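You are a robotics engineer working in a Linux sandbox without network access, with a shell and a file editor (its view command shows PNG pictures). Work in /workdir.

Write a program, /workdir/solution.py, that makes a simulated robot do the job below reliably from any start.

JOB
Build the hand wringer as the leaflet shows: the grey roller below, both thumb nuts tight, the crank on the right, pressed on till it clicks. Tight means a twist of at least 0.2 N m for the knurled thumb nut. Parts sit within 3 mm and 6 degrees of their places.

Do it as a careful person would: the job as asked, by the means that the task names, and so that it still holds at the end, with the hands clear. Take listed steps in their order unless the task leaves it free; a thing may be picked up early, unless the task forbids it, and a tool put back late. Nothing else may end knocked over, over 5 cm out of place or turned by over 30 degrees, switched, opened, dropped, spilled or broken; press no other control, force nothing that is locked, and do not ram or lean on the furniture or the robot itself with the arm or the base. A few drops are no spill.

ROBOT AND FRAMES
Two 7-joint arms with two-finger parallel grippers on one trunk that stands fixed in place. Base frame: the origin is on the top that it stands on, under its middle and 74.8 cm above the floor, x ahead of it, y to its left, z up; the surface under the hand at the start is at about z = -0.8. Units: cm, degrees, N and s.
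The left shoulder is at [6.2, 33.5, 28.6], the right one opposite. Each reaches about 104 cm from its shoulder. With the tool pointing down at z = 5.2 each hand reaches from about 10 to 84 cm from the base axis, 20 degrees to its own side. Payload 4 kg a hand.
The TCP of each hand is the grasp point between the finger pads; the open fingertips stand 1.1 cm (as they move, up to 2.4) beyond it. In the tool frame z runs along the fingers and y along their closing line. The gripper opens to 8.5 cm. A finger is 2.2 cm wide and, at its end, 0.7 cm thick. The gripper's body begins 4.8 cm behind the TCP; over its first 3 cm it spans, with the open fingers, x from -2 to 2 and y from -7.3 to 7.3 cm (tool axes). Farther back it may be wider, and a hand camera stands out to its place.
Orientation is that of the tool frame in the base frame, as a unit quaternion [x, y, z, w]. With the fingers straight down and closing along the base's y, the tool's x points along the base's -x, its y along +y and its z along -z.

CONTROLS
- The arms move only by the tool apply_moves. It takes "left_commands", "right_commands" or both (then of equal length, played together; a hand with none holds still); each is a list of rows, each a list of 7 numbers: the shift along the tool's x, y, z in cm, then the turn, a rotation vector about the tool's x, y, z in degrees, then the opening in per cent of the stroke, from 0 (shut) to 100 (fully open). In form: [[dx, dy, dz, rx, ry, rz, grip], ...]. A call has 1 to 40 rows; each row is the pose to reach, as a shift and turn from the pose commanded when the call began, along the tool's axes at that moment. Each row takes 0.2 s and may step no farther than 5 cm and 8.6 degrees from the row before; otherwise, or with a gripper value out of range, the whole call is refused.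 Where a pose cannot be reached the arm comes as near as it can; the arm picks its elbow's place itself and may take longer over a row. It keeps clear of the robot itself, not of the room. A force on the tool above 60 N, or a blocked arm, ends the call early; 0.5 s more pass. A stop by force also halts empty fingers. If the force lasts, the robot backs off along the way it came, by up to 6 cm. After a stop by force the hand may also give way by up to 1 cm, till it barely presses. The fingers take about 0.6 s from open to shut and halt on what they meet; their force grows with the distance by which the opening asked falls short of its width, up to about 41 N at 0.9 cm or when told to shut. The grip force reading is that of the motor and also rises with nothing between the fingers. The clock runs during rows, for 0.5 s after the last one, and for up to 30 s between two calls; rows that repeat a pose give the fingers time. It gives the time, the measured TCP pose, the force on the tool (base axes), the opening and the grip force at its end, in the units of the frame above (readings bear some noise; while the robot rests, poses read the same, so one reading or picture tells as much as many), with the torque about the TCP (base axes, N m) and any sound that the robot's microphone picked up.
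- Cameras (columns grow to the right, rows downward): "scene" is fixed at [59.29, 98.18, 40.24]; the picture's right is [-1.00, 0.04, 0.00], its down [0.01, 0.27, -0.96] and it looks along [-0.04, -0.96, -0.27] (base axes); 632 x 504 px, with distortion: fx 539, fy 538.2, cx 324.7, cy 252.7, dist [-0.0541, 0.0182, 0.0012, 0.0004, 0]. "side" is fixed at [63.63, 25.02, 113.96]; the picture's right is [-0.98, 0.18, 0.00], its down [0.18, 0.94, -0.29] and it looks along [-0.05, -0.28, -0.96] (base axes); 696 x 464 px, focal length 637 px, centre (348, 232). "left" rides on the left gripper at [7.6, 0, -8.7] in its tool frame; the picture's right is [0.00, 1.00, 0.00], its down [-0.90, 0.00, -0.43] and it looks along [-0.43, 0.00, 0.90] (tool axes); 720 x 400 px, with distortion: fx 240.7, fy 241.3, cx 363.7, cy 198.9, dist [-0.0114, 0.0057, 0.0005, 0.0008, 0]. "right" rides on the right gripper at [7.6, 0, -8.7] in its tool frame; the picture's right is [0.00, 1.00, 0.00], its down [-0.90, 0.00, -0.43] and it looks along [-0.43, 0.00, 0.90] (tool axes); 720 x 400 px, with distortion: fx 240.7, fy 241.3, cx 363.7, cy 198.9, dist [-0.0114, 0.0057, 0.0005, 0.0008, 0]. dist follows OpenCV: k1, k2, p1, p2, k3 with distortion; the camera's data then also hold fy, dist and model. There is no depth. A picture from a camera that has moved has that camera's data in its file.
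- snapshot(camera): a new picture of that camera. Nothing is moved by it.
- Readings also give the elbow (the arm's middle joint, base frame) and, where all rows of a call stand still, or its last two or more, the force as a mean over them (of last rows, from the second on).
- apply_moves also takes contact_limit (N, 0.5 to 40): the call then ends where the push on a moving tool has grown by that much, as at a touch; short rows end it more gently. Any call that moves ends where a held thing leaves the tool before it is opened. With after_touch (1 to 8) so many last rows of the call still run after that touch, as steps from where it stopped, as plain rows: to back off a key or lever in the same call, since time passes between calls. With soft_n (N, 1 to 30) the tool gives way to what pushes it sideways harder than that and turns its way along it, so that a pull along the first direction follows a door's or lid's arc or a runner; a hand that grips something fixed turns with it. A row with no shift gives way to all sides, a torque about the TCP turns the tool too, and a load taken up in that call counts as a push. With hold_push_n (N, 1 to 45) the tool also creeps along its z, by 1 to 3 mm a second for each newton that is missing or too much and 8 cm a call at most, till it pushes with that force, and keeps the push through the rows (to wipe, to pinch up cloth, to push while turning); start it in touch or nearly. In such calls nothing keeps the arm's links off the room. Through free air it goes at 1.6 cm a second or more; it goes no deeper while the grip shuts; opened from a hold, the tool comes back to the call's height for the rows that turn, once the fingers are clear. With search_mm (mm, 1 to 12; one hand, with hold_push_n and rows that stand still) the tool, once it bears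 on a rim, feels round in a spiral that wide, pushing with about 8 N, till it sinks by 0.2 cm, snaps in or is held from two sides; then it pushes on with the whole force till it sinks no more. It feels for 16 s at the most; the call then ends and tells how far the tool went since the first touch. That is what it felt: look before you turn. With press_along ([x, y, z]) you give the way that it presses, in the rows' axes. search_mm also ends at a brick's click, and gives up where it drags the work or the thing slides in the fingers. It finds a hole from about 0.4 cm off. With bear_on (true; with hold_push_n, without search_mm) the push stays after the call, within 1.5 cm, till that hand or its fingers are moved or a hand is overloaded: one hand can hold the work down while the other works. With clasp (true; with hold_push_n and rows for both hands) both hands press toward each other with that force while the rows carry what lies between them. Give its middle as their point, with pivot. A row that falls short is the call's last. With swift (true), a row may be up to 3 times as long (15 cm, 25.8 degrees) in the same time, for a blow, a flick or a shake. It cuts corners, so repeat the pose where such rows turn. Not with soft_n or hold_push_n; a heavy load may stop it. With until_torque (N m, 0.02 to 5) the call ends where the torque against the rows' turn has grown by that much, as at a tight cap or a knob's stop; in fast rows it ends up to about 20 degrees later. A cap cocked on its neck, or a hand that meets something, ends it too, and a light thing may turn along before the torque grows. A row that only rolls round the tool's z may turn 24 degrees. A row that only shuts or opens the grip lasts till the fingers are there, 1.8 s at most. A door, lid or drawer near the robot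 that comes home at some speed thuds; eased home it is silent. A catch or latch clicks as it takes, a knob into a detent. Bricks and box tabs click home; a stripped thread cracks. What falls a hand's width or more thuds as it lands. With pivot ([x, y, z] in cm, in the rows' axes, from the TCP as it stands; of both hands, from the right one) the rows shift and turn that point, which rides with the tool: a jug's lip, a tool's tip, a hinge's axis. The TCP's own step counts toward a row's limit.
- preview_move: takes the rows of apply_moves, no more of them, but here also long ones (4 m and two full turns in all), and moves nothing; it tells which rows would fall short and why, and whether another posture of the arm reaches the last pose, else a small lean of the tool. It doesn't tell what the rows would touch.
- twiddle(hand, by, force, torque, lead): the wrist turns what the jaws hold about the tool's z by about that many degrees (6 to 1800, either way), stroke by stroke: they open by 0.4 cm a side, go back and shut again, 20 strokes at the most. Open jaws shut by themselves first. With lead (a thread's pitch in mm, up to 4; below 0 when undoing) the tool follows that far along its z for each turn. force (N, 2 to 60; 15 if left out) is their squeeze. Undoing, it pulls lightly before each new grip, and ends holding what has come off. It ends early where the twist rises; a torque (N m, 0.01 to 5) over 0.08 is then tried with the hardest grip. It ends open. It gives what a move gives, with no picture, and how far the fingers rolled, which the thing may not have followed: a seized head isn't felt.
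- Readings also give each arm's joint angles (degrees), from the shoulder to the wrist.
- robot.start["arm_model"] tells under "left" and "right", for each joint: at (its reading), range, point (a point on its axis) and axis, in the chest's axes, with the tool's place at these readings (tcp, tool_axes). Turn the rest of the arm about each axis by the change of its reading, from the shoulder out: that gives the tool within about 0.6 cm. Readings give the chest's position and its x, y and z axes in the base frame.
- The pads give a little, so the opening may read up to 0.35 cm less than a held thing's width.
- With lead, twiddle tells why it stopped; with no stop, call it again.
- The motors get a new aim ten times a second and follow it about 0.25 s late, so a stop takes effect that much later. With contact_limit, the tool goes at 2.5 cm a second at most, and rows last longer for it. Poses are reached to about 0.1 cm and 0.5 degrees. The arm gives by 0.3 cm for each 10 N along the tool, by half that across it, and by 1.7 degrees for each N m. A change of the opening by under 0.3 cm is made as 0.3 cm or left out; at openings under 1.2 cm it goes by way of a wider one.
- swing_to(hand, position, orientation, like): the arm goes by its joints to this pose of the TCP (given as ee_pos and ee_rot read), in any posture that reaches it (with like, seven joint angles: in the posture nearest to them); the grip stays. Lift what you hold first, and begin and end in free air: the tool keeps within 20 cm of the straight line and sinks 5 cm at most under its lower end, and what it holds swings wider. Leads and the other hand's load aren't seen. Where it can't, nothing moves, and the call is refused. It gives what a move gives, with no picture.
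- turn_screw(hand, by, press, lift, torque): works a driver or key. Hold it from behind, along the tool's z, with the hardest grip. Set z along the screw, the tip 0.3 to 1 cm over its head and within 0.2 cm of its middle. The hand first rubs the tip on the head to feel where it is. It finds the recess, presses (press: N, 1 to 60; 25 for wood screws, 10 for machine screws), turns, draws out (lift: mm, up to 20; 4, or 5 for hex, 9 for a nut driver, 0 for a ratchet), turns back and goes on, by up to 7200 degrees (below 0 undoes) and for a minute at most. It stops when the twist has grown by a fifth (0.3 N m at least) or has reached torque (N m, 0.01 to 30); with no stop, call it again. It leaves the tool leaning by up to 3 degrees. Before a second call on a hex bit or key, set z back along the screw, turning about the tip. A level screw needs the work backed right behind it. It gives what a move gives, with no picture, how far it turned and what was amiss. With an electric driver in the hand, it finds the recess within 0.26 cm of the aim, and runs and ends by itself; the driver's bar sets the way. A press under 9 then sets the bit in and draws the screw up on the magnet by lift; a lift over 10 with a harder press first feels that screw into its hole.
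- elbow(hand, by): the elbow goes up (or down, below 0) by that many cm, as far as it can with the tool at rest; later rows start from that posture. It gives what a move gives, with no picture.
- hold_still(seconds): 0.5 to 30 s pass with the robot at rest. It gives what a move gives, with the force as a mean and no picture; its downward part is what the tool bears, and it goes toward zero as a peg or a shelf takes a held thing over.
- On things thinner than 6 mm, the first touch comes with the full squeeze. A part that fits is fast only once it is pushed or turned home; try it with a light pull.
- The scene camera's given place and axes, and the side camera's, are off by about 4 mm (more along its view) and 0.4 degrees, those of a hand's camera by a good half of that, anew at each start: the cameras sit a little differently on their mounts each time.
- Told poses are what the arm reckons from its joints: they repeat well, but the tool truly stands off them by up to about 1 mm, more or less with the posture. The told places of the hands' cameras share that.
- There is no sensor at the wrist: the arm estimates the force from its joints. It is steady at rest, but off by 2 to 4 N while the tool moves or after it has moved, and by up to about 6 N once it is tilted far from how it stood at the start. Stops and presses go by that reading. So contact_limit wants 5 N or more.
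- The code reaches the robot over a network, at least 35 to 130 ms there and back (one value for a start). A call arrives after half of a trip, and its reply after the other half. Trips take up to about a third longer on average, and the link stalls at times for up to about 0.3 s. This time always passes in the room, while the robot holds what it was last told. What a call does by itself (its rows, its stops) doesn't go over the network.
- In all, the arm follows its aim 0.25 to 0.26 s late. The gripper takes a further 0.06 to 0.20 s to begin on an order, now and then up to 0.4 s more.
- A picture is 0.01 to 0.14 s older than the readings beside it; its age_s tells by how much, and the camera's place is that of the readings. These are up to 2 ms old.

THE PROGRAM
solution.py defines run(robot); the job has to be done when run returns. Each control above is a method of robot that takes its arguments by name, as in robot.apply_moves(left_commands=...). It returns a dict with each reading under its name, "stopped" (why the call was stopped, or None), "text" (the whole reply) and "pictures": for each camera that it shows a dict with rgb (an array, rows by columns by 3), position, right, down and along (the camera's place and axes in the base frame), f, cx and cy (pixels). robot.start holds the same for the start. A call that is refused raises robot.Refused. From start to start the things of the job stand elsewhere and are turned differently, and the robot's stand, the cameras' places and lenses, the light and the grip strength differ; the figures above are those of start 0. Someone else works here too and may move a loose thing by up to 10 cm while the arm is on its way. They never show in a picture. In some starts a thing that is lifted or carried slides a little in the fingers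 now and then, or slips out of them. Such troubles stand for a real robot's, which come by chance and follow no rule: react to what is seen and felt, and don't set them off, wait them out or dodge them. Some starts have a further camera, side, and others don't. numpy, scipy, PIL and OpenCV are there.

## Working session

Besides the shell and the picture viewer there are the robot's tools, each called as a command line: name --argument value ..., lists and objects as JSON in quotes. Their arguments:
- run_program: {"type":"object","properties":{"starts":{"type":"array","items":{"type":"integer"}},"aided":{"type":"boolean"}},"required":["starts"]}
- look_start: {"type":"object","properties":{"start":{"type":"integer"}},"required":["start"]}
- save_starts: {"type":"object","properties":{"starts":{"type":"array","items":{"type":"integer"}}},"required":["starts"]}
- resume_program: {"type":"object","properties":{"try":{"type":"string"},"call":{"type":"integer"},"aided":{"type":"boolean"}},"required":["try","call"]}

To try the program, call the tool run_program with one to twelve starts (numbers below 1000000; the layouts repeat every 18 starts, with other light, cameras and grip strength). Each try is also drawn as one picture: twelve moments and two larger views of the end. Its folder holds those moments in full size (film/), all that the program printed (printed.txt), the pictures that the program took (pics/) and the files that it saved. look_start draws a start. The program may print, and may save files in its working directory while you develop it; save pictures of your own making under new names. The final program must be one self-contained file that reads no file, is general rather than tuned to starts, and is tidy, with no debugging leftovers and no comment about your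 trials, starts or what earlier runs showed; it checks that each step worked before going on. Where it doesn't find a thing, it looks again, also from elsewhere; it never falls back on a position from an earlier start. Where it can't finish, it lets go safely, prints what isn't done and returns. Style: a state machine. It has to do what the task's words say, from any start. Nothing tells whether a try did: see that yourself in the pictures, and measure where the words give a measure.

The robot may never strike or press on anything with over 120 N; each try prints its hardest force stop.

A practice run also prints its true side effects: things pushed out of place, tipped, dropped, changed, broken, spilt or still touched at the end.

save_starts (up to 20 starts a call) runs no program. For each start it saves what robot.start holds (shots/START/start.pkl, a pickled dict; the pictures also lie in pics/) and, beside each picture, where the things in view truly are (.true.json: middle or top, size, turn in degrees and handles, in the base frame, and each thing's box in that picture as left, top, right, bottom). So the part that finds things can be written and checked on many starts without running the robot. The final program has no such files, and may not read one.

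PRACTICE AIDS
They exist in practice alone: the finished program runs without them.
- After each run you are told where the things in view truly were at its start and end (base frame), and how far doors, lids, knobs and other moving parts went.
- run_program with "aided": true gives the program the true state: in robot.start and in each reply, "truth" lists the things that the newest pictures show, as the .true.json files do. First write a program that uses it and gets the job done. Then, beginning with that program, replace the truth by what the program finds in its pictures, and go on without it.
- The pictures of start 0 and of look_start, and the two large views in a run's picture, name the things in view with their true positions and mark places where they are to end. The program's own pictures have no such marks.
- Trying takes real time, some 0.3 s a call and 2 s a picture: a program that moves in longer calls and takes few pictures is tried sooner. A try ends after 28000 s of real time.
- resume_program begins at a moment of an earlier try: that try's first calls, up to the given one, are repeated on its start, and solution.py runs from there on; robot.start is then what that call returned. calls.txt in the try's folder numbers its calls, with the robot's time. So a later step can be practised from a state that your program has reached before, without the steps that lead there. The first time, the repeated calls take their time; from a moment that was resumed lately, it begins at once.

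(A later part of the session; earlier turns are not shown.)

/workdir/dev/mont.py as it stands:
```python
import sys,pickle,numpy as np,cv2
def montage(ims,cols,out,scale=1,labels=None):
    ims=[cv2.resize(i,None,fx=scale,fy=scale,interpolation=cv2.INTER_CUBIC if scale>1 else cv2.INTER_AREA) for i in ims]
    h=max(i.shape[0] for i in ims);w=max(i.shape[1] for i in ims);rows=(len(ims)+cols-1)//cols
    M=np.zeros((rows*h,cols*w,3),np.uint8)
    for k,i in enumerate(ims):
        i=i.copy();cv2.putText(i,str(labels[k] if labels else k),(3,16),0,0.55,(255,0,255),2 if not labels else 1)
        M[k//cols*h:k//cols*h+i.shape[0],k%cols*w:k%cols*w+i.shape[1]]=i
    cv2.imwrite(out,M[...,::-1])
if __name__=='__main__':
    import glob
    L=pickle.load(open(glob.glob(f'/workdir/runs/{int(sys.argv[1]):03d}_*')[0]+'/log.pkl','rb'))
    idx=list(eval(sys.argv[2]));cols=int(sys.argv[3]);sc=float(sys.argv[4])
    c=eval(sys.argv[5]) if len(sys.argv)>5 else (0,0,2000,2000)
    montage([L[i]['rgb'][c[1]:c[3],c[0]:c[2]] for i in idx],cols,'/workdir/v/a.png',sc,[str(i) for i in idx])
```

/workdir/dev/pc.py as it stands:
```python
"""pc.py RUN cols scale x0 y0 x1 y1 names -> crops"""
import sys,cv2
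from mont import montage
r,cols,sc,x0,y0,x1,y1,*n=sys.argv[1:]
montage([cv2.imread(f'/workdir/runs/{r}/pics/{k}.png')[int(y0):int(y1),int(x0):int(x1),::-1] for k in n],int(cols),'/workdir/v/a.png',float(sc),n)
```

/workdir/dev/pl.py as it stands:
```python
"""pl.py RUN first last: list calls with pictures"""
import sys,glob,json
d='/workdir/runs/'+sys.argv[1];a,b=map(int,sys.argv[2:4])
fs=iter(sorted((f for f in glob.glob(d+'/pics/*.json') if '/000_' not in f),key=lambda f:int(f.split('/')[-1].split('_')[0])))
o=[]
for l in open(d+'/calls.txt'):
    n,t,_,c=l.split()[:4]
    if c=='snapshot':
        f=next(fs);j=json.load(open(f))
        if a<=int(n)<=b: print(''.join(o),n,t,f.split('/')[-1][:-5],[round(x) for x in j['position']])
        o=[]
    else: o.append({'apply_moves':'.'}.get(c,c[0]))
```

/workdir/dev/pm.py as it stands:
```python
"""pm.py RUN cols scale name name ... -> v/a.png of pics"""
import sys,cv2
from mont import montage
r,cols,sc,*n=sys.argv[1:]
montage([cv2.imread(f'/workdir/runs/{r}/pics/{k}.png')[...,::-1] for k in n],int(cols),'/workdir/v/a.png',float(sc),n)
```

View /workdir/v/a.png

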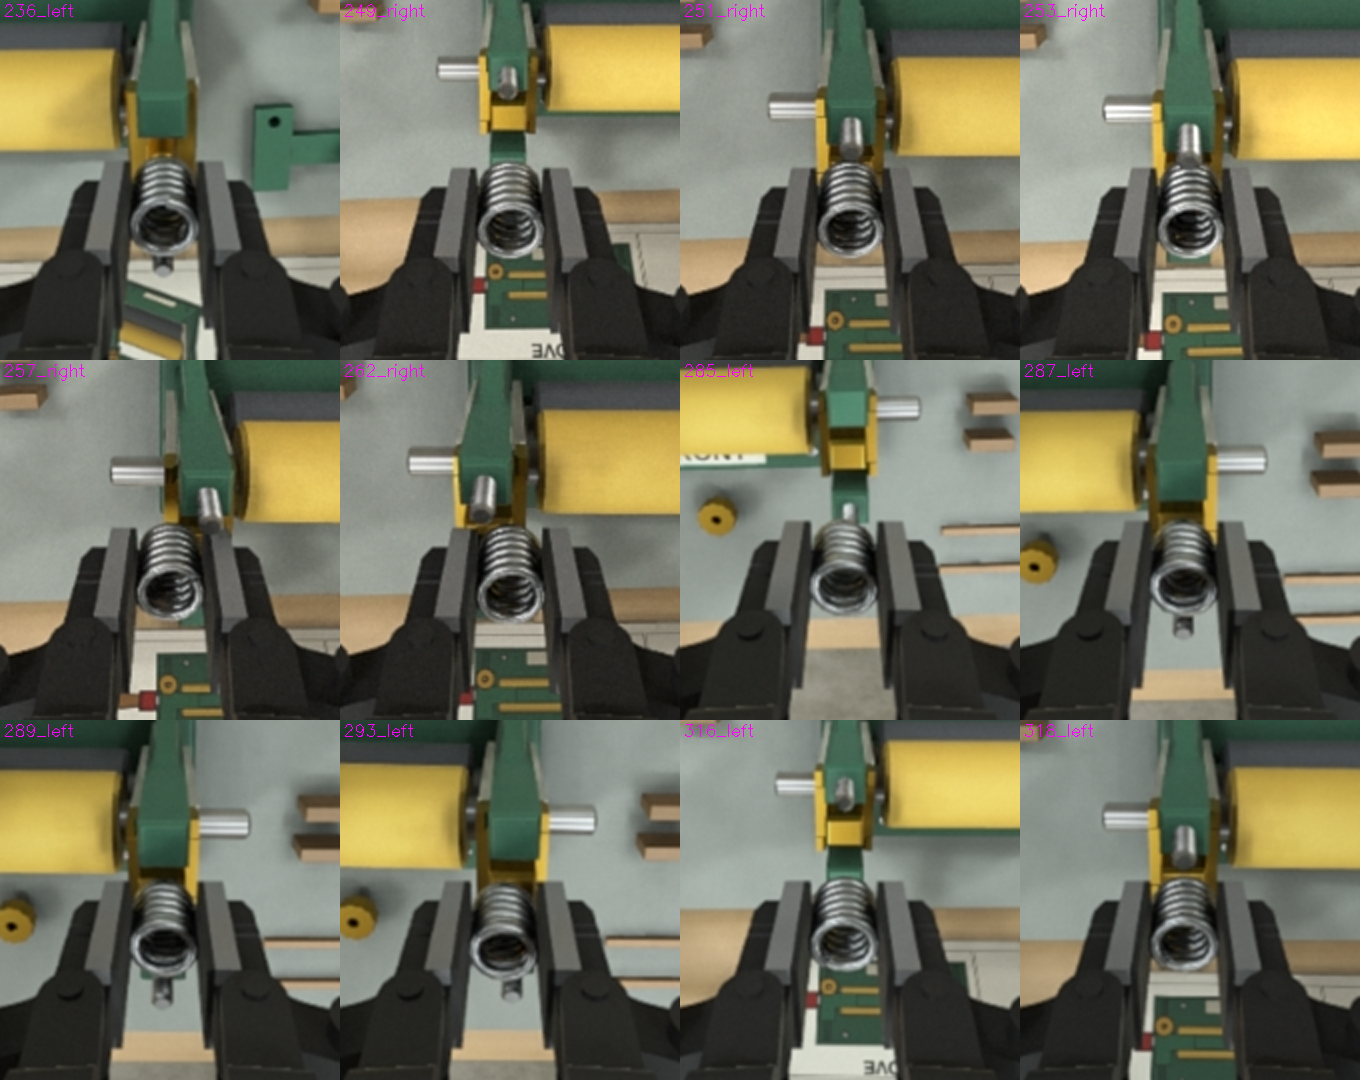

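```bash
cd /workdir && sed -n 77,260p src/40_scene.py
```

```text
        if leaflet.score > 0.3:
            # Its printed grid resembles its own edges, so the colour decides where along its plane it stands.
            xs, rises = np.arange(-42, 42.1, 1.0), np.array([0.1, 0.3, 0.5, 0.7])
            sheet = carry(leaflet.pose, [(x, 15 * rise - 9.5, 26.4 * rise) for x in xs for rise in rises])
            votes = sum(view.look_up(view.paint("white") - view.paint("wood"), view.project(sheet))
                        * in_sight(view, sheet, [self.frame, *self.fixed]) for view in views)
            votes = np.clip(votes.reshape(len(xs), -1).sum(axis=1), -4, 1)
            place = leaflet.pose @ shift(xs[np.convolve(votes, np.ones(43), "same").argmax()])
            self.leaflet = fit("leaflet", place, views, [self.frame], LEVEL, reaches=(12, 12, 8, 6, 4, 3))

    def missing(self):
        """How many parts of each kind are neither fitted nor known to lie somewhere."""
        return Counter(seat.kind for seat in SEATS if seat not in self.fitted) - Counter(t.kind for t in self.loose)

    def find_parts(self, views, centre=None, radius=np.inf, thorough=True):
        """Looks for the missing parts, everywhere or round a point."""
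        centre = np.zeros(2) if centre is None else carry(inverse(self.board.pose), centre)[:2]
        for kinds in self.SEARCH_ORDER:
            wanted, found, sure = Counter({kind: self.missing()[kind] for kind in kinds}), [], []
            for spot in likely_spots(kinds[0], views, self.things(), self.board, centre, radius) if +wanted else ():
                thing = identify(list(+wanted), spot, views, self.things() + sure, self.board, self.frame, thorough)
                if any(thing.overlaps(known) for known in self.things() + sure):
                    continue
                if thing.score > SURE:
                    sure.append(thing)
                    wanted[thing.kind] -= 1
                elif thing.score > LIKELY and not any(thing.overlaps(phantom) for phantom in self.phantoms):
                    found.append(thing)
            for thing in sorted(sure + found, key=lambda thing: -thing.score):
                if self.missing()[thing.kind] and not any(thing.overlaps(known) for known in self.things()):
                    self.loose.append(thing)

    def follow_frame(self, views, others=()):
        """Fits the frame anew where it stood; returns False where the pictures show that it has gone from there."""
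        level = inverse(self.board.pose) @ self.frame.pose
        level = self.board.pose @ shift(*level[:2, 3]) @ turn("z", np.degrees(np.arctan2(level[1, 0], level[0, 0])))
        others, steps = [*self.things(self.frame), *others], np.linspace(-1.5, 1.5, 15)
        share = max(Outline(self.frame, view, others).share for view in views)
        if share < 0.15:
            return True
        frame = fit("frame", level, views, others, (0.3, 0.3, 0.08, 0.1, 0.1, 2))
        for reach, enough in ((1, SURE), (3, GLIMPSED)):
            if frame.score < enough:
                moved = search("frame", views, others, level @ lying("z", *range(-6 * reach, 6 * reach + 1, 2)),
                               reach * lattice(steps, steps, (0,)), slack=1.5 * reach)
                doubt = 0.05 + 0.02 * min(apart(moved.pose, frame.pose)[1], 5)
                frame = moved if moved.score > max(frame.score, GLIMPSED) + doubt else frame
        if frame.score > FRAME_KEPT:
            self.frame = frame
        return frame.score > FRAME_KEPT or share < 0.2

    def find_at_seat(self, seat, views):
        """The best fit of a part in its seat or somewhere on the way to it."""
        aside = np.linspace(-0.3, 0.3, 5)
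        offsets = lattice(aside, aside, np.arange(-0.2, hover_distance(seat) - 1, 0.15))
        offsets = np.roll(offsets, seat.kind == "crank", axis=1) @ self.frame.pose[:3, :3].T
        places, others = self.frame.pose @ seated_poses(seat), self.things()
        spin = 10 * (seat.kind == "crank")
        seated = search(seat.kind, views, others, places, np.zeros((1, 3)), (0.05, 0.05, 0.05, 1.5 + spin, 1.5, 1.5), places[0])
        elsewhere = search(seat.kind, views, others, places, offsets, (0.2, 0.2, 0.2, 4 + spin, 4, 4), places[0])
        return elsewhere if elsewhere.score > seated.score + 0.06 else seated

    def is_seated(self, seat, thing):
        out, aside, askew = self.misfit(seat, thing.pose)
        return thing.score > LIKELY and abs(out) < 0.25 and aside < 0.25 and askew < 5

    def misfit(self, seat, place):
        """How far a pose is out of a seat along the way in, how far it is beside that way, and how far askew."""
        local = inverse(self.frame.pose) @ place
        offset = local[:3, 3] - seat.position
        axes = [SPIN_AXIS.get(seat.kind, 0)] if seat.kind in (*SPIN_AXIS, "crank") else [0, 2]
        askew = np.degrees(np.arccos(min(1.0, *np.abs(local[axes, axes]))))
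        return offset @ way_out(seat), np.linalg.norm(np.cross(offset, way_out(seat))), askew
```

```bash
cd /workdir/dev && python3 pl.py 064_start253 135 197; cat ../src/38_search.py; grep -n '"block"' ../src/*.py | cut -c1-170
```

```text
.... 136 416.6 163_left [53, 11, 30]
. 138 418.8 165_left [53, 11, 27]
... 142 429.1 170_left [52, 12, 22]
. 144 435.5 172_left [26, 27, 20]
.... 149 444.6 177_left [42, 11, 30]
. 151 446.8 179_left [42, 11, 27]
... 155 455.9 184_left [44, 11, 26]
. 157 459.8 186_left [57, 35, 20]
....... 165 473.5 194_left [56, 25, 22]
. 167 475.8 196_left [62, 36, 17]
.. 170 488.2 200_right [9, 11, 20]
.... 175 500.4 205_right [58, 15, 31]
. 177 503.0 207_right [57, 14, 28]
... 181 511.6 212_right [57, 14, 29]
.. 184 519.8 215_left [56, 24, 20]
.... 189 529.1 220_left [35, 2, 29]
. 191 531.8 222_left [35, 2, 25]
... 195 540.2 227_left [34, 1, 26]
. 197 545.4 229_left [20, 13, 18]

# ---------------------------------------------------------------- searching the pictures

LEVEL, LEANING, ANYHOW = (1, 1, 0.03, 0.3, 0.3, 20), (0.5, 0.5, 0.3, 15, 15, 20), (1, 1, 1, 25, 25, 25)
FRAME_KEPT, GLIMPSED, LIKELY, FOUND, SURE = 0.33, 0.42, 0.48, 0.54, 0.65


def lying(axis, *angles):
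    return [turn(axis, angle) for angle in angles]


# The ways in which each kind of thing comes to rest: first the usual ones, then the rare ones.
RESTS = {
    "liner": (lying("x", 0, 180), lying("x", 90) + lying("y", 90)),
    "block": (lying("x", 0), lying("x", 25, 58, 90, 122) + lying("y", 25, 60, 90)),
    "spring": (lying("x", 0, 90), lying("x", 45)),
    "nut": (lying("x", 0, 180), lying("x", 46, 90)),
    "bar": (lying("x", 0) + lying("y", 3.5), lying("y", 7.5, 13) + lying("x", 90, 142, 180)),
    "crank": ([turn("y", -2.3) @ rest for rest in lying("x", 86, -86)], lying("y", -90, 55)),
    "grey roller": (lying("x", 0), lying("y", 7)),
    "yellow roller": (lying("x", 0), lying("y", -7, 7)),
}
ROUND = ("spring", "nut")
# Parts that look much the same end for end: that turn, and how much better they have to fit upside down.
LOOKALIKES = {"liner": (shift(z=8.2) @ turn("x", 180), 0.04), "nut": (shift(z=2.28) @ turn("x", 180), -0.07),
              "yellow roller": (turn("z", 180), 0)}


def resting(kind, rest, yaws):
    """Poses of a thing that rests in one way on the plane z = 0, with its middle over the origin."""
    shape = SHAPES[kind]
    x, y, _ = carry(rest, shape.inner.mean(axis=0) if kind in ("crank", "yellow roller") else shape.middle)
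    if abs(rest[2, 2]) > 0.9999 and kind in (*ROUND, "liner", "block", "bar", "grey roller", "frame"):
        yaws = yaws[:1] if kind in ROUND else yaws[yaws < yaws[0] + 180]
    return [turn("z", yaw) @ shift(-x, -y, -carry(rest, shape.corners)[:, 2].min()) @ rest for yaw in yaws]


def search(kind, views, others, poses, offsets, spread=LEVEL, axes=None, slack=1.5):
    """The best fit among the poses, each tried at all the offsets."""
    guesses = []
    for place in poses:
        drawn = outlines(Thing(kind, place), views, others, most=200)
        if drawn:
            scores = sum(o.share * o.scan(offsets, slack) for o in drawn) / (sum(o.share for o in drawn) + 0.2)
            for _ in range(3 if len(poses) == 1 < len(offsets) else 1):
                peak = offsets[scores.argmax()]
                guesses.append((scores.max(), shift(*peak) @ place))
                scores -= np.linalg.norm(offsets - peak, axis=1) < 0.25
    reaches = (3 * slack, 3 * slack, 2 * slack, 3, 2, 2, 1.5)
    return best(Thing(kind, poses[0]), *(fit(kind, guess, views, others, spread, axes, reaches)
                                         for _, guess in sorted(guesses, key=lambda guess: -guess[0])[:3]))


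def likely_spots(kind, views, known, board, near=(0, 0), radius=np.inf):
    """Places, in the board's axes, where all pictures show the colour of that kind; the likeliest first."""
    shape, cell = SHAPES[kind], 0.5
    heights = {"liner": (0.6, 1.0, 3, 6), "block": (0.1, 1.2, 2.4), "spring": (0.1, 1.1), "bar": (0.2, 1.0),
               "crank": (0.3, 1.2), "frame": (1.0,)}.get(kind, (1.6,))
    xs, ys = np.arange(-55, 55, cell), np.arange(-20, 26, cell)
    grid = lattice(xs, ys, heights)
    points = carry(board.pose, grid)
    pixels = [view.project(points) for view in views]
    paints = np.array([v.look_up(v.paint(shape.paints[0]), p) * v.shows(p) for v, p in zip(views, pixels)])
    some = np.flatnonzero((paints.max(axis=0) > 0.4) & (np.linalg.norm(grid[:, :2] - near, axis=1) < radius))
    weights = np.array([v.shows(p[some]) * v.focal[0] / 8 / np.linalg.norm(points[some] - v.pose[:3, 3], axis=1)
                        for v, p in zip(views, pixels)])
    for (index, view), thing in itertools.product(enumerate(views), [*known, Thing("floor", board.pose)]):
        weights[index] *= ~thing.hides(view, points[some], 99 if thing.shape.paints[0] == shape.paints[0] else 1.5)
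    votes = np.zeros(len(points))
    votes[some] = (weights * paints[:, some]).sum(axis=0) / (weights.sum(axis=0) + 0.3)
    heat = ramp(votes, 0.3, 0.9).reshape(len(xs), len(ys), -1)
    heat = (np.minimum.accumulate(heat, axis=2) if kind == "liner" else heat).mean(axis=2)
    cells, spots = grid[::len(heights), :2].reshape(len(xs), len(ys), 2), []
    for _ in range(8):
        blurred = ndimage.gaussian_filter(heat, 0.25 * shape.radius / cell, mode="constant")
        if blurred.max() < 0.06:
            break
        centre = cells.reshape(-1, 2)[blurred.argmax()]
        for _ in range(3):
            mass = heat * (np.linalg.norm(cells - centre, axis=2) < (1.8 if kind == "block" else shape.radius))
            centre = np.average(cells.reshape(-1, 2), axis=0, weights=mass.ravel() + 1e-12)
        heat = heat - mass
        spots.append(centre)
    return spots


def propped(kind, centre, views, known):
    """The best fit of a thing that leans on something near a point, in whatever way."""
    middle, steps = shift(*SHAPES[kind].middle), np.linspace(-2, 2, 7)
    poses = np.array([pose(rotation, centre) for rotation in Rotation.random(400, 0).as_matrix()]) @ inverse(middle)

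    def refined(guesses):
        return best(*(fit(kind, guess, views, known, ANYHOW, reaches=(10, 8, 6, 6, 4, 4, 3, 2, 2, 1.5)) for guess in guesses))

    thing = refined(search(kind, views, known, batch, lattice(steps, steps, steps), ANYHOW, slack=4).pose
                    for batch in np.split(poses, 8))
    return refined(thing.pose @ middle @ flip @ quarter @ inverse(middle)
                   for flip in lying("x", 0, 180) for quarter in lying("z", 0, 90))


def depth_in(board, frame, thing):
    """How far a thing would reach into the board, the table or the frame's foot."""
    corners, on_frame = (carry(inverse(ground.pose) @ thing.pose, thing.shape.corners) for ground in (board, frame))
    beside = (np.abs(corners[:, :2]) > BOARD_HALF - 0.5).any(axis=1)
    on_foot = (np.abs(on_frame[:, :2]) < FOOT_HALF - 0.5).all(axis=1)
    return (FOOT_TOP * on_foot - BOARD_THICKNESS * beside - corners[:, 2]).max()


def end_for_end(thing, views, others):
    """A thing turned end for end, with a score that is above the thing's own if it fits better so."""
    flip, handicap = LOOKALIKES[thing.kind]
    kept, turned = (fit(thing.kind, place, views, others, (0.2, 0.2, 0.2, 2, 2, 2)) for place in (thing.pose, thing.pose @ flip))
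    turned.score += thing.score - kept.score + handicap * turned.pose[2, 2]
    return turned


def identify(kinds, spot, views, known, board, frame, thorough):
    """Which of the kinds lies at a spot on the board, on the frame's foot or on the table, and how."""
    centre = carry(board.pose, [[*spot, 1.5]])
    on_foot = (np.abs(carry(inverse(frame.pose), centre)[0, :2]) < FOOT_HALF + 1).all()
    views = sorted((view for view in views if in_sight(view, centre, known)[0]),
                   key=lambda view: np.linalg.norm(centre - view.pose[:3, 3]))
    beyond, found = (np.abs(spot) - BOARD_HALF).max(), Thing("board", board.pose)
    for stage, kind in itertools.product((0, 1), kinds):
        if stage and found.score > SURE + 0.05:
            break
        radius = SHAPES[kind].radius
        steps = np.linspace(-1, 1, 15) * (0.5 + min(0.4 * radius, 3))
        sunk = [0, -0.5, -1] if on_foot else [0] if beyond < -2 else [1] if beyond > radius + 1 else [0, 0.5, 1]
        offsets = lattice(steps, steps, -BOARD_THICKNESS * np.array(sunk)) @ board.pose[:3, :3].T
        for rest in RESTS[kind][stage]:
            poses = resting(kind, rest, np.arange(0, 360, 15 if radius < 4 else 10 if radius < 8 else 5))
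            thing = search(kind, views[:4], known, board.pose @ shift(*spot) @ poses, offsets)
            if thing.score > max(FOUND, found.score) - 0.14 and len(views) > 1:
                leaning = fit(kind, fit(kind, thing.pose, views[:6], known, LEANING).pose, views[:4], known, LEANING)
                leaning.score -= 0.035 + 0.2 * max(depth_in(board, frame, leaning) - 0.4, 0)
                if kind in ROUND and leaning.pose[:3, 2] @ thing.pose[:3, 2] > np.cos(np.radians(9)):
                    leaning.pose = thing.pose
                thing = best(thing, leaning)
            thing.score -= 0.03 * (rest[2, 2] < -0.3) + 0.05 * stage * (kind == "spring")
            found = best(found, thing)
    for kind in kinds if thorough and found.score < SURE and len(views) > 1 else ():
        thing = propped(kind, centre[0] + UP, views[:4], known)
        thing.score = min(thing.score - 0.05, SURE - 0.01) * (depth_in(board, frame, thing) < 0.25)
        found = best(found, thing)
    ends = [found, end_for_end(found, views[:4], known)] if found.kind in LOOKALIKES else [found]
    return max(ends, key=lambda end: end.score - 0.08 * abs(depth_in(board, frame, end)))
../src/25_parts.py:34:    "block": Shape({"gold": [box(0.69, 0.58, (0, 1.9)), box(0.77, 1.2, (1.87, 3.08)),
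../src/25_parts.py:71:    *(Seat(f"{name} pressure block", "block", (side * POST_X, 0, 8.6), POST_TOP - 1.0) for name, side in SIDES),
../src/38_search.py:15:    "block": (lying("x", 0), lying("x", 25, 58, 90, 122) + lying("y", 25, 60, 90)),
../src/38_search.py:33:    if abs(rest[2, 2]) > 0.9999 and kind in (*ROUND, "liner", "block", "bar", "grey roller", "frame"):
../src/38_search.py:57:    heights = {"liner": (0.6, 1.0, 3, 6), "block": (0.1, 1.2, 2.4), "spring": (0.1, 1.1), "bar": (0.2, 1.0),
../src/38_search.py:80:            mass = heat * (np.linalg.norm(cells - centre, axis=2) < (1.8 if kind == "block" else shape.radius))
../src/40_scene.py:7:    SEARCH_ORDER = (("yellow roller",), ("grey roller",), ("bar",), ("crank",), ("liner",), ("block", "nut"), ("spring",))
../src/55_plan.py:18:    "block": [Pinch(ALONG_X, 2.3, (0, 0, 2.48), 0.5, 0, True), Pinch(ALONG_Y, 3.4, (0, 0, 2.48), 0.4, 0.5, False),
../src/55_plan.py:38:PARKING_RESTS = {"liner": lying("x", 0, 90) + lying("y", 90), "block": lying("x", 0, 58) + lying("y", 90),
```

```bash
cd /workdir/dev && python3 pc.py 064_start253 4 2.2 280 100 450 310 186_left 194_left 196_left 215_left 220_left 222_left 227_left 212_right; sed -n 30,42p ../src/25_parts.py; cat ../src/35_fit.py
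```

```text
                                       box((0.75, 1.05), (0.7, 1.7), (8.2,))], "xy")
                    + mirrored([box(0.8, (0.63, 1.2), (0.35, 7.85)), box(0.8, (0.7, 1.2), (8.2,)),
                                box(0.9, (0.63, 1.08), (0,))], "y")
                    + [box(1.15, 0.65, (0, 1.2))]}, spacing=0.3),
    "block": Shape({"gold": [box(0.69, 0.58, (0, 1.9)), box(0.77, 1.2, (1.87, 3.08)),
                             lathe("z", [(3.0, 0.475), (4.85, 0.475), (5, 0.41)], sides=16)]
                    + mirrored([box((0.75, 1.15), 1.7, (2.12, 2.83)), box((0.86, 1.15), 1.7, (1.87,)),
                                box((0.75, 1.05), 1.7, (3.08,))], "x")}, spacing=0.18),
    "spring": Shape({"coil": [lathe("z", [(0, 0.76), (0.13, 0.89), (2.07, 0.89), (2.2, 0.76)], sides=32)]}, spacing=0.15,
                    holes=[(lathe("z", [(z, 0.62)]), way * UP) for z, way in ((0.02, -1), (2.18, 1))]),
    "nut": Shape({"gold": [lathe("z", [(0.6, 1.24), (1.68, 1.24)], sides=36), lathe("z", [(0, 0.71), (0.62, 0.71)])]},
                 holes=[(lathe("z", [(1.68, 0.29)], sides=16), UP), (lathe("z", [(0, 0.38)], sides=16), -UP)],
                 spacing=0.16),

# ---------------------------------------------------------------- fitting shapes to pictures

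class Thing:
    """Something in the room, the pose that it is believed to have, and how well pictures have borne that out."""

    def __init__(self, kind, place):
        self.kind, self.shape, self.pose, self.score = kind, SHAPES[kind], place, 0.0

    @property
    def middle(self):
        return carry(self.pose, self.shape.middle)

    def hides(self, view, points, behind=0.0):
        """Whether the thing covers the points, or those that lie so much farther along the same rays."""
        eye, local = (carry(inverse(self.pose), p) for p in (view.pose[:3, 3], points))
        return self.shape.hides(eye, local + behind * unit(local - eye))

    def overlaps(self, other):
        return (other.shape.distances(carry(inverse(other.pose) @ self.pose, self.shape.inner)) < 0.1).mean() > 0.15


def best(*things):
    return max(things, key=lambda thing: thing.score)


def in_sight(view, points, others):
    shown = view.shows(view.project(points))
    for thing in others:
        if shown.any():
            shown[shown] = ~thing.hides(view, points[shown])
    return shown


class Outline:
    """The edges of a thing as one picture should show them; their normals point out of the thing."""

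    def __init__(self, thing, view, others=(), most=1500):
        shape, others = thing.shape, [other for other in others if other is not thing]
        eye = carry(inverse(thing.pose), view.pose[:3, 3])
        seen, rim, thinning = shape.edges_seen(eye, most)
        shown = in_sight(view, carry(thing.pose, np.vstack([shape.points[seen], shape.inner])), others)
        self.inner = carry(thing.pose, shape.inner[shown[len(seen):]])
        self.share = shown[:len(seen)].mean() if len(seen) else 0.0
        seen, rim = seen[shown[:len(seen)]], rim[shown[:len(seen)]]
        local, tangents = shape.points[seen], shape.tangents[seen]
        outward = unit(np.cross(tangents, local - eye))
        outward *= np.where((outward * (shape.normal_a + shape.normal_b)[seen]).sum(1) < 0, -1, 1)[:, None]
        beside = local + outward * (3.2 / view.focal[0] * carry(inverse(view.pose) @ thing.pose, local)[:, 2:])
        rim[rim] = np.isinf(shape.entry(eye, beside[rim])[0])
        self.view, self.paint, self.rim, self.outer = view, shape.paints[0], rim, carry(thing.pose, beside[rim])
        self.points = carry(thing.pose, local)
        self.pixels, self.slopes = view.project(self.points), view.slopes(self.points)
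        along, out = ((self.slopes @ (v @ thing.pose[:3, :3].T)[..., None])[..., 0] for v in (tangents, outward))
        self.normals = unit(along)[:, ::-1] * [1, -1]
        self.normals *= np.where((self.normals * out).sum(1) < 0, -1, 1)[:, None]
        self.lengths = np.linalg.norm(along, axis=1) * shape.lengths[seen] * thinning
        self.bins = np.int32(np.arctan2(*self.normals.T[::-1]) / np.pi * View.BINS + View.BINS + 0.5) % View.BINS

    def matches(self, reach):
        """For each edge sample, how many pixels outward the likeliest edge lies, and how distinct it is."""
        steps = np.arange(-reach - 1.5, reach + 1.51, 0.5)
        places = self.pixels[:, None] + steps[:, None] * self.normals[:, None]
        aside = (self.normals[:, ::-1] * [1, -1])[:, None]
        profiles = sample(self.view.image, np.array([places - aside, places, places + aside]))
        across = np.linalg.norm((profiles[:, :, 2:] - profiles[:, :, :-2]).mean(axis=0), axis=-1)
        along = np.linalg.norm(profiles[2] - profiles[0], axis=-1)[:, 2:-2] / 2
        before, at, after = across[:, :-2], across[:, 1:-1], across[:, 2:]
        distinct = at ** 2 / (at ** 2 + 2 * along ** 2 + 30) * ((at >= before) & (at > after))
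        best = (distinct * at ** 0.25 * np.exp(-1.4 * (steps[2:-2] / reach) ** 2)).argmax(axis=1)
        before, at, after, distinct = (a[np.arange(len(best)), best] for a in (before, at, after, distinct))
        return steps[2:-2][best] + np.clip((after - before) / (2 * at - before - after + 1e-6), -1, 1) / 4, distinct

    def equations(self, reach):
        """Each sample's miss in pixels and its weight in a least-squares fit."""
        misses, distinct = self.matches(reach)
        weights = distinct * np.minimum(self.lengths / 4, 1.5) * np.where(self.rim, 1, 0.6)
        return misses, weights / (1 + (misses / (0.4 * reach)) ** 2) * (1.5 / reach)

    def rates(self, axes):
        """How the samples' pixels move outward with shifts along and turns about the given axes."""
        pulls = (self.normals[:, None] @ self.slopes)[:, 0] @ axes[:3, :3]
        return np.c_[pulls, np.cross(carry(inverse(axes), self.points), pulls)]

    def colour(self, offsets):
        """How well the thing's colour fills the outline and ends there, for each offset of the thing."""
        chart = self.view.paint(self.paint)
        inside, outside = (self.view.look_up(chart, self._shifted(points, offsets)).mean(axis=1) if len(points) else 0.3
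                           for points in (self.inner, self.outer))
        return inside - outside

    def scan(self, offsets, slack):
        """A rough agreement with the picture for each offset of the thing."""
        edges = self.view.look_up(self.view.edges(slack), self._shifted(self.points, offsets), self.bins)
        return np.float32(edges) @ self._importance() + 0.3 * self.colour(offsets)

    def agreement(self):
        """From about 0 where the picture shows nothing of the kind to 1 where every edge is in its place."""
        misses, distinct = self.matches(2.0)
        edges = (np.sqrt(distinct) * np.exp(-0.5 * (misses / 0.8) ** 2)) @ self._importance()
        return 0.7 * edges + 0.3 * np.mean(self.colour(np.zeros((1, 3))))

    def _importance(self):
        """The edges within the outline count nearly as much as the outline, however few they are."""
        totals = np.where(self.rim, self.lengths @ self.rim, self.lengths @ ~self.rim)
        weights = self.lengths / (totals + 0.1 * self.lengths.sum())
        return weights / weights.sum()

    def _shifted(self, points, offsets):
        moves = np.float32(offsets) @ np.float32(self.view.slopes(points)).reshape(-1, 3).T
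        return moves.reshape(len(offsets), -1, 2) + np.float32(self.view.project(points))


def outlines(thing, views, others=(), most=1500):
    drawn = (Outline(thing, view, others, most) for view in views)
    return [outline for outline in drawn if len(outline.points) > 5]


def agreement(thing, views, others=()):
    """How well the pictures bear out a thing's pose; it counts for less where none of them shows much of it."""
    drawn = outlines(thing, views, others)
    if not drawn:
        return 0.0
    mean = np.average([o.agreement() for o in drawn], weights=[o.lengths.sum() ** 2 for o in drawn])
    return mean * min(1.0, 0.4 + 2 * max(o.share for o in drawn))


def stiffness(spread):
    """Weights that hold a fit near its first guess, from spreads in cm and in degrees."""
    return 1 / np.r_[spread[:3], np.radians(spread[3:])] ** 2


def fit(kind, guess, views, others, spread, axes=None, reaches=(4, 3, 3, 2, 2, 1.5)):
    """A thing moved from a guessed pose onto the pictures' edges, by about the spread along and about the axes."""
    thing = Thing(kind, guess)
    axes = shift(*thing.middle) if axes is None else axes
    first, hold, step = inverse(axes) @ thing.pose, np.diag(stiffness(spread)), np.zeros(6)
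    if kind in SPIN_AXIS:
        spin = first[:3, SPIN_AXIS[kind]]
        hold[3:, 3:] += 1e8 * np.outer(spin, spin)
    for reach in reaches:
        normal, pull = hold.copy(), -hold @ step
        for outline in outlines(thing, views, others):
            (misses, weights), rates = outline.equations(reach), outline.rates(axes)
            normal += rates.T @ (weights[:, None] * rates)
            pull += rates.T @ (weights * misses)
        step += np.linalg.solve(normal, pull)
        thing.pose = axes @ nudge(step) @ first
    thing.score = agreement(thing, views, others)
    return thing


def lattice(*axes):
    return np.stack(np.meshgrid(*axes, indexing="ij"), axis=-1).reshape(-1, len(axes))


def pad_strips(view):
    """The grey strips on the finger pads, which tie a hand's camera to its gripper."""
    return [Thing("pad strip", view.tool @ shift(0, side * (view.opening / 2 + 0.435), fingertip(view.opening)))
            for side in (-1, 1)]


def mount_offset(views):
    """Roughly how far a hand's camera sits off its told place, along its own axes."""
    offsets = lattice(np.linspace(-0.6, 0.6, 21), np.linspace(-0.6, 0.6, 21), np.linspace(-1, 1, 21))
    scores = -0.05 * (offsets ** 2).sum(axis=1)
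    for view in views[:3]:
        whole = view.unmasked()
        whole.pose = view.told
        for strip in pad_strips(view):
            scores += Outline(strip, whole).scan(-offsets @ view.told[:3, :3].T, 1.0)
    return offsets[scores.argmax()]


def calibrate(things, views, corrections, spread=(2, 2, 1, 0.02, 0.02, 10)):
    """Fits things that stand level, the hand cameras' mounts and each picture's own small offset all at once."""
    hold = np.concatenate([stiffness([0.3] * 3 + [0.15] * 3)] * 2 + [stiffness([0.03] * 3 + [0.04] * 3)] * len(views)
                          + [stiffness(spread)] * len(things))
    steps, firsts = np.zeros((len(hold) // 6, 6)), [thing.pose for thing in things]
    steps[:2, :3] = [mount_offset([view for view in views if view.camera == hand]) for hand in HANDS]
    for reach in (*np.repeat((8, 6, 4, 3, 2, 1.5), 3), None):
        corrections.update(zip(HANDS, map(nudge, steps)))
        for view, step in zip(views, steps[2:]):
            view.pose = view.told @ corrections[view.camera] @ nudge(step)
        for thing, first, step in zip(things, firsts, steps[2 + len(views):]):
            thing.pose = first @ nudge(step)
        if reach is None:
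            return
        normal, pull = np.diag(hold), -hold * steps.ravel()
        for index, view in enumerate(views):
            for thing in (*things, *pad_strips(view)):
                for outline in outlines(thing, [view if thing in things else view.unmasked()], things):
                    misses, weights = outline.equations(reach if thing in things else min(reach, 3))
                    rates = np.zeros((len(misses), *steps.shape))
                    rates[:, HANDS.index(view.camera)] = -outline.rates(view.pose)
                    if thing in things:
                        rates[:, 2 + index] = -outline.rates(view.pose)
                        rates[:, 2 + len(views) + things.index(thing)] = outline.rates(thing.pose)
                    rates = rates.reshape(len(misses), -1)
                    normal += rates.T @ (weights[:, None] * rates)
                    pull += rates.T @ (weights * misses)
        steps += np.linalg.solve(normal, pull).reshape(-1, 6)
```

View /workdir/v/a.png

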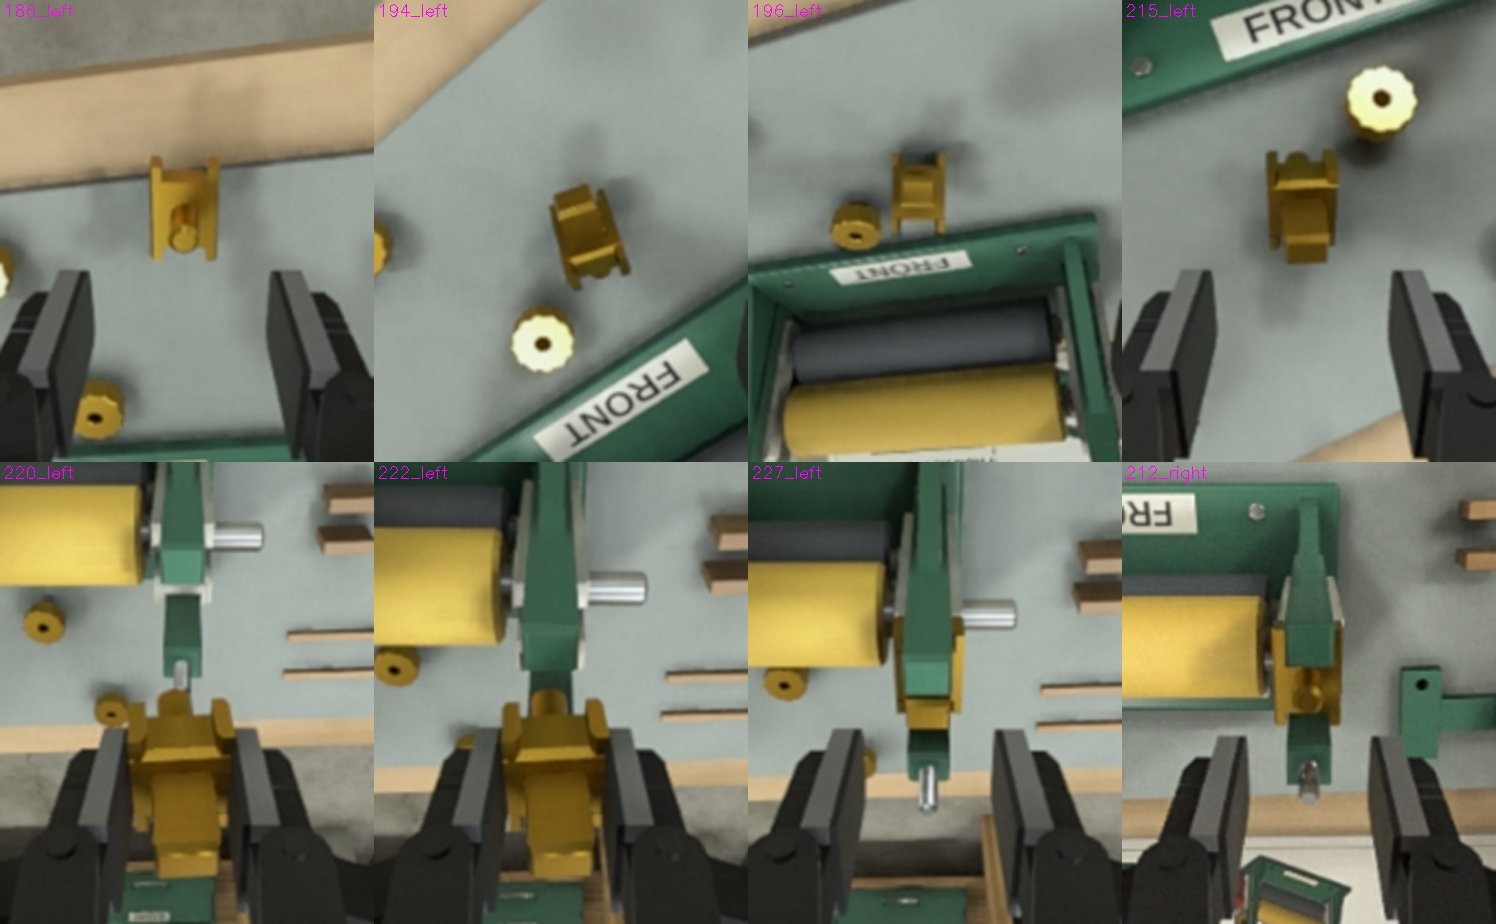

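save_starts --starts '[253,254,255,258]'

```text
shots/253: start.pkl, pics/000_scene.true.json, pics/000_right.true.json, pics/000_left.true.json, pics/000_side.true.json
shots/254: start.pkl, pics/000_scene.true.json, pics/000_right.true.json, pics/000_left.true.json, pics/000_side.true.json
shots/255: start.pkl, pics/000_scene.true.json, pics/000_right.true.json, pics/000_left.true.json, pics/000_side.true.json
shots/258: start.pkl, pics/000_scene.true.json, pics/000_right.true.json, pics/000_left.true.json, pics/000_side.true.json
```

```bash
cd /workdir/dev && python3 pl.py 064_start255 0 75 | tr '\n' ';'; echo; python3 pl.py 064_start258 290 470 | awk '{print $1,$2,$3,$4,$5$6$7}' | tr '\n' ';'
```

```text
.. 3 8.8 004_left [57, 13, 31];. 5 10.4 006_left [45, 2, 36];. 7 12.2 009_left [42, 21, 36];. 9 15.5 011_left [56, -22, 31];.. 12 22.7 015_right [57, 3, 38];. 14 24.7 018_right [54, 23, 31];. 16 26.7 020_right [67, 4, 31];. 18 30.2 023_right [57, -35, 29];.. 21 61.4 027_left [55, 13, 30];. 23 62.9 029_left [56, 3, 38];. 25 65.6 032_left [61, 37, 30];. 27 69.0 034_left [58, -20, 30];.. 30 76.3 038_right [58, -7, 37];. 32 78.0 040_right [69, -16, 30];. 34 81.0 043_right [62, 27, 30];. 36 84.3 045_right [59, -24, 31];.. 39 114.7 049_left [65, 15, 24];.... 44 122.7 055_left [47, 2, 36];. 46 125.0 058_left [47, 2, 33];... 50 136.5 063_left [47, 2, 26];. 52 139.7 065_left [52, -10, 25];. 54 146.0 068_left [52, 16, 25];. 56 155.0 071_left [60, -11, 18];.... 61 164.5 077_left [40, 21, 31];. 63 166.7 079_left [40, 21, 28];... 67 178.2 084_left [37, 20, 21];. 69 181.4 086_left [49, 9, 25];. 71 186.7 089_left [54, 35, 25];.. 74 194.1 092_right [69, -4, 20];
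.... 292 1076.7 330_right [55,-2,32];. 294 1079.4 332_right [55,-2,27];... 298 1087.8 336_right [55,-2,29];. 300 1092.0 338_right [18,23,22];....... 308 1109.4 347_right [24,19,22];. 310 1114.6 349_right [17,6,17];.. 313 1135.6 352_left [43,23,13];.... 318 1147.2 357_left [53,13,18];... 322 1153.4 361_left [56,17,18];. 324 1158.5 363_left [55,4,20];.... 329 1169.0 369_left [40,10,32];. 331 1171.9 371_left [40,10,27];... 335 1180.3 375_left [40,10,29];.. 338 1190.4 378_right [18,6,19];.... 343 1200.9 383_right [55,-2,30];. 345 1203.4 385_right [55,-2,27];... 349 1211.3 389_right [55,-2,30];.. 352 1218.8 392_left [27,2,19];.... 357 1227.8 398_left [31,-2,30];. 359 1230.3 400_left [31,-2,27];... 363 1238.0 404_left [31,-2,30];.. 366 1245.9 407_right [65,-30,20];.... 371 1257.4 412_right [39,1,32];. 373 1259.1 414_right [39,1,31];. 375 1262.7 416_right [39,1,30];.... 380 1272.4 421_right [41,0,35];. 382 1284.4 423_right [56,15,18];.... 387 1295.2 429_right [46,-2,30];e. 390 1297.9 432_right [46,-2,28];...... 397 1325.1 439_right [53,-15,28];. 399 1328.3 441_right [45,-3,28];.. 402 1334.1 444_right [54,-15,28];. 404 1337.4 446_right [45,-3,28];.. 407 1343.1 449_right [53,-15,28];. 409 1346.3 451_right [45,-3,28];.. 412 1352.1 454_right [53,-15,28];. 414 1355.3 456_right [45,-3,28];.. 417 1361.2 460_right [54,-15,28];. 419 1364.5 462_right [45,-3,28];.. 422 1370.3 465_right [54,-15,28];. 424 1373.8 467_right [45,-3,28];.. 427 1379.2 470_right [54,-15,28];. 429 1382.5 472_right [45,-3,28];.. 432 1388.2 475_right [54,-15,28];. 434 1391.5 477_right [45,-3,28];.. 437 1397.1 480_right [53,-15,28];. 439 1400.3 482_right [45,-3,28];.t 442 1411.2 485_right [54,-15,28];. 444 1414.8 487_right [45,-3,28];.t 447 1425.6 490_right [53,-15,28];. 449 1429.2 492_right [45,-3,28];.t 452 1440.1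 496_right [54,-15,27];. 454 1443.8 498_right [45,-3,27];.tt 458 1471.0 502_right [47,-2,27];. 460 1473.9 504_right [54,-15,27];... 464 1487.7 508_left [69,24,12];
```

```bash
cd /workdir/dev && python3 pl.py 064_start258 463 490 | awk '{print $1,$2,$3,$4,$5$6$7}' | tr '\n' ';'; python3 pm.py 064_start255 3 0.7 004_left 006_left 009_left 015_right 018_right 032_left 043_right 027_left 000_scene
```

```text
... 464 1487.7 508_left [69,24,12];...... 471 1498.0 515_left [70,21,17];. 473 1500.4 517_left [61,12,22];. 475 1502.7 519_left [52,15,25];. 477 1506.7 521_left [64,19,25];. 479 1508.9 523_left [59,4,25];. 481 1512.1 525_left [57,30,23];. 483 1515.2 527_left [53,-5,30];. 485 1517.2 530_left [37,7,37];. 487 1519.1 532_left [37,-9,36];. 489 1521.1 534_left [51,9,30];
```

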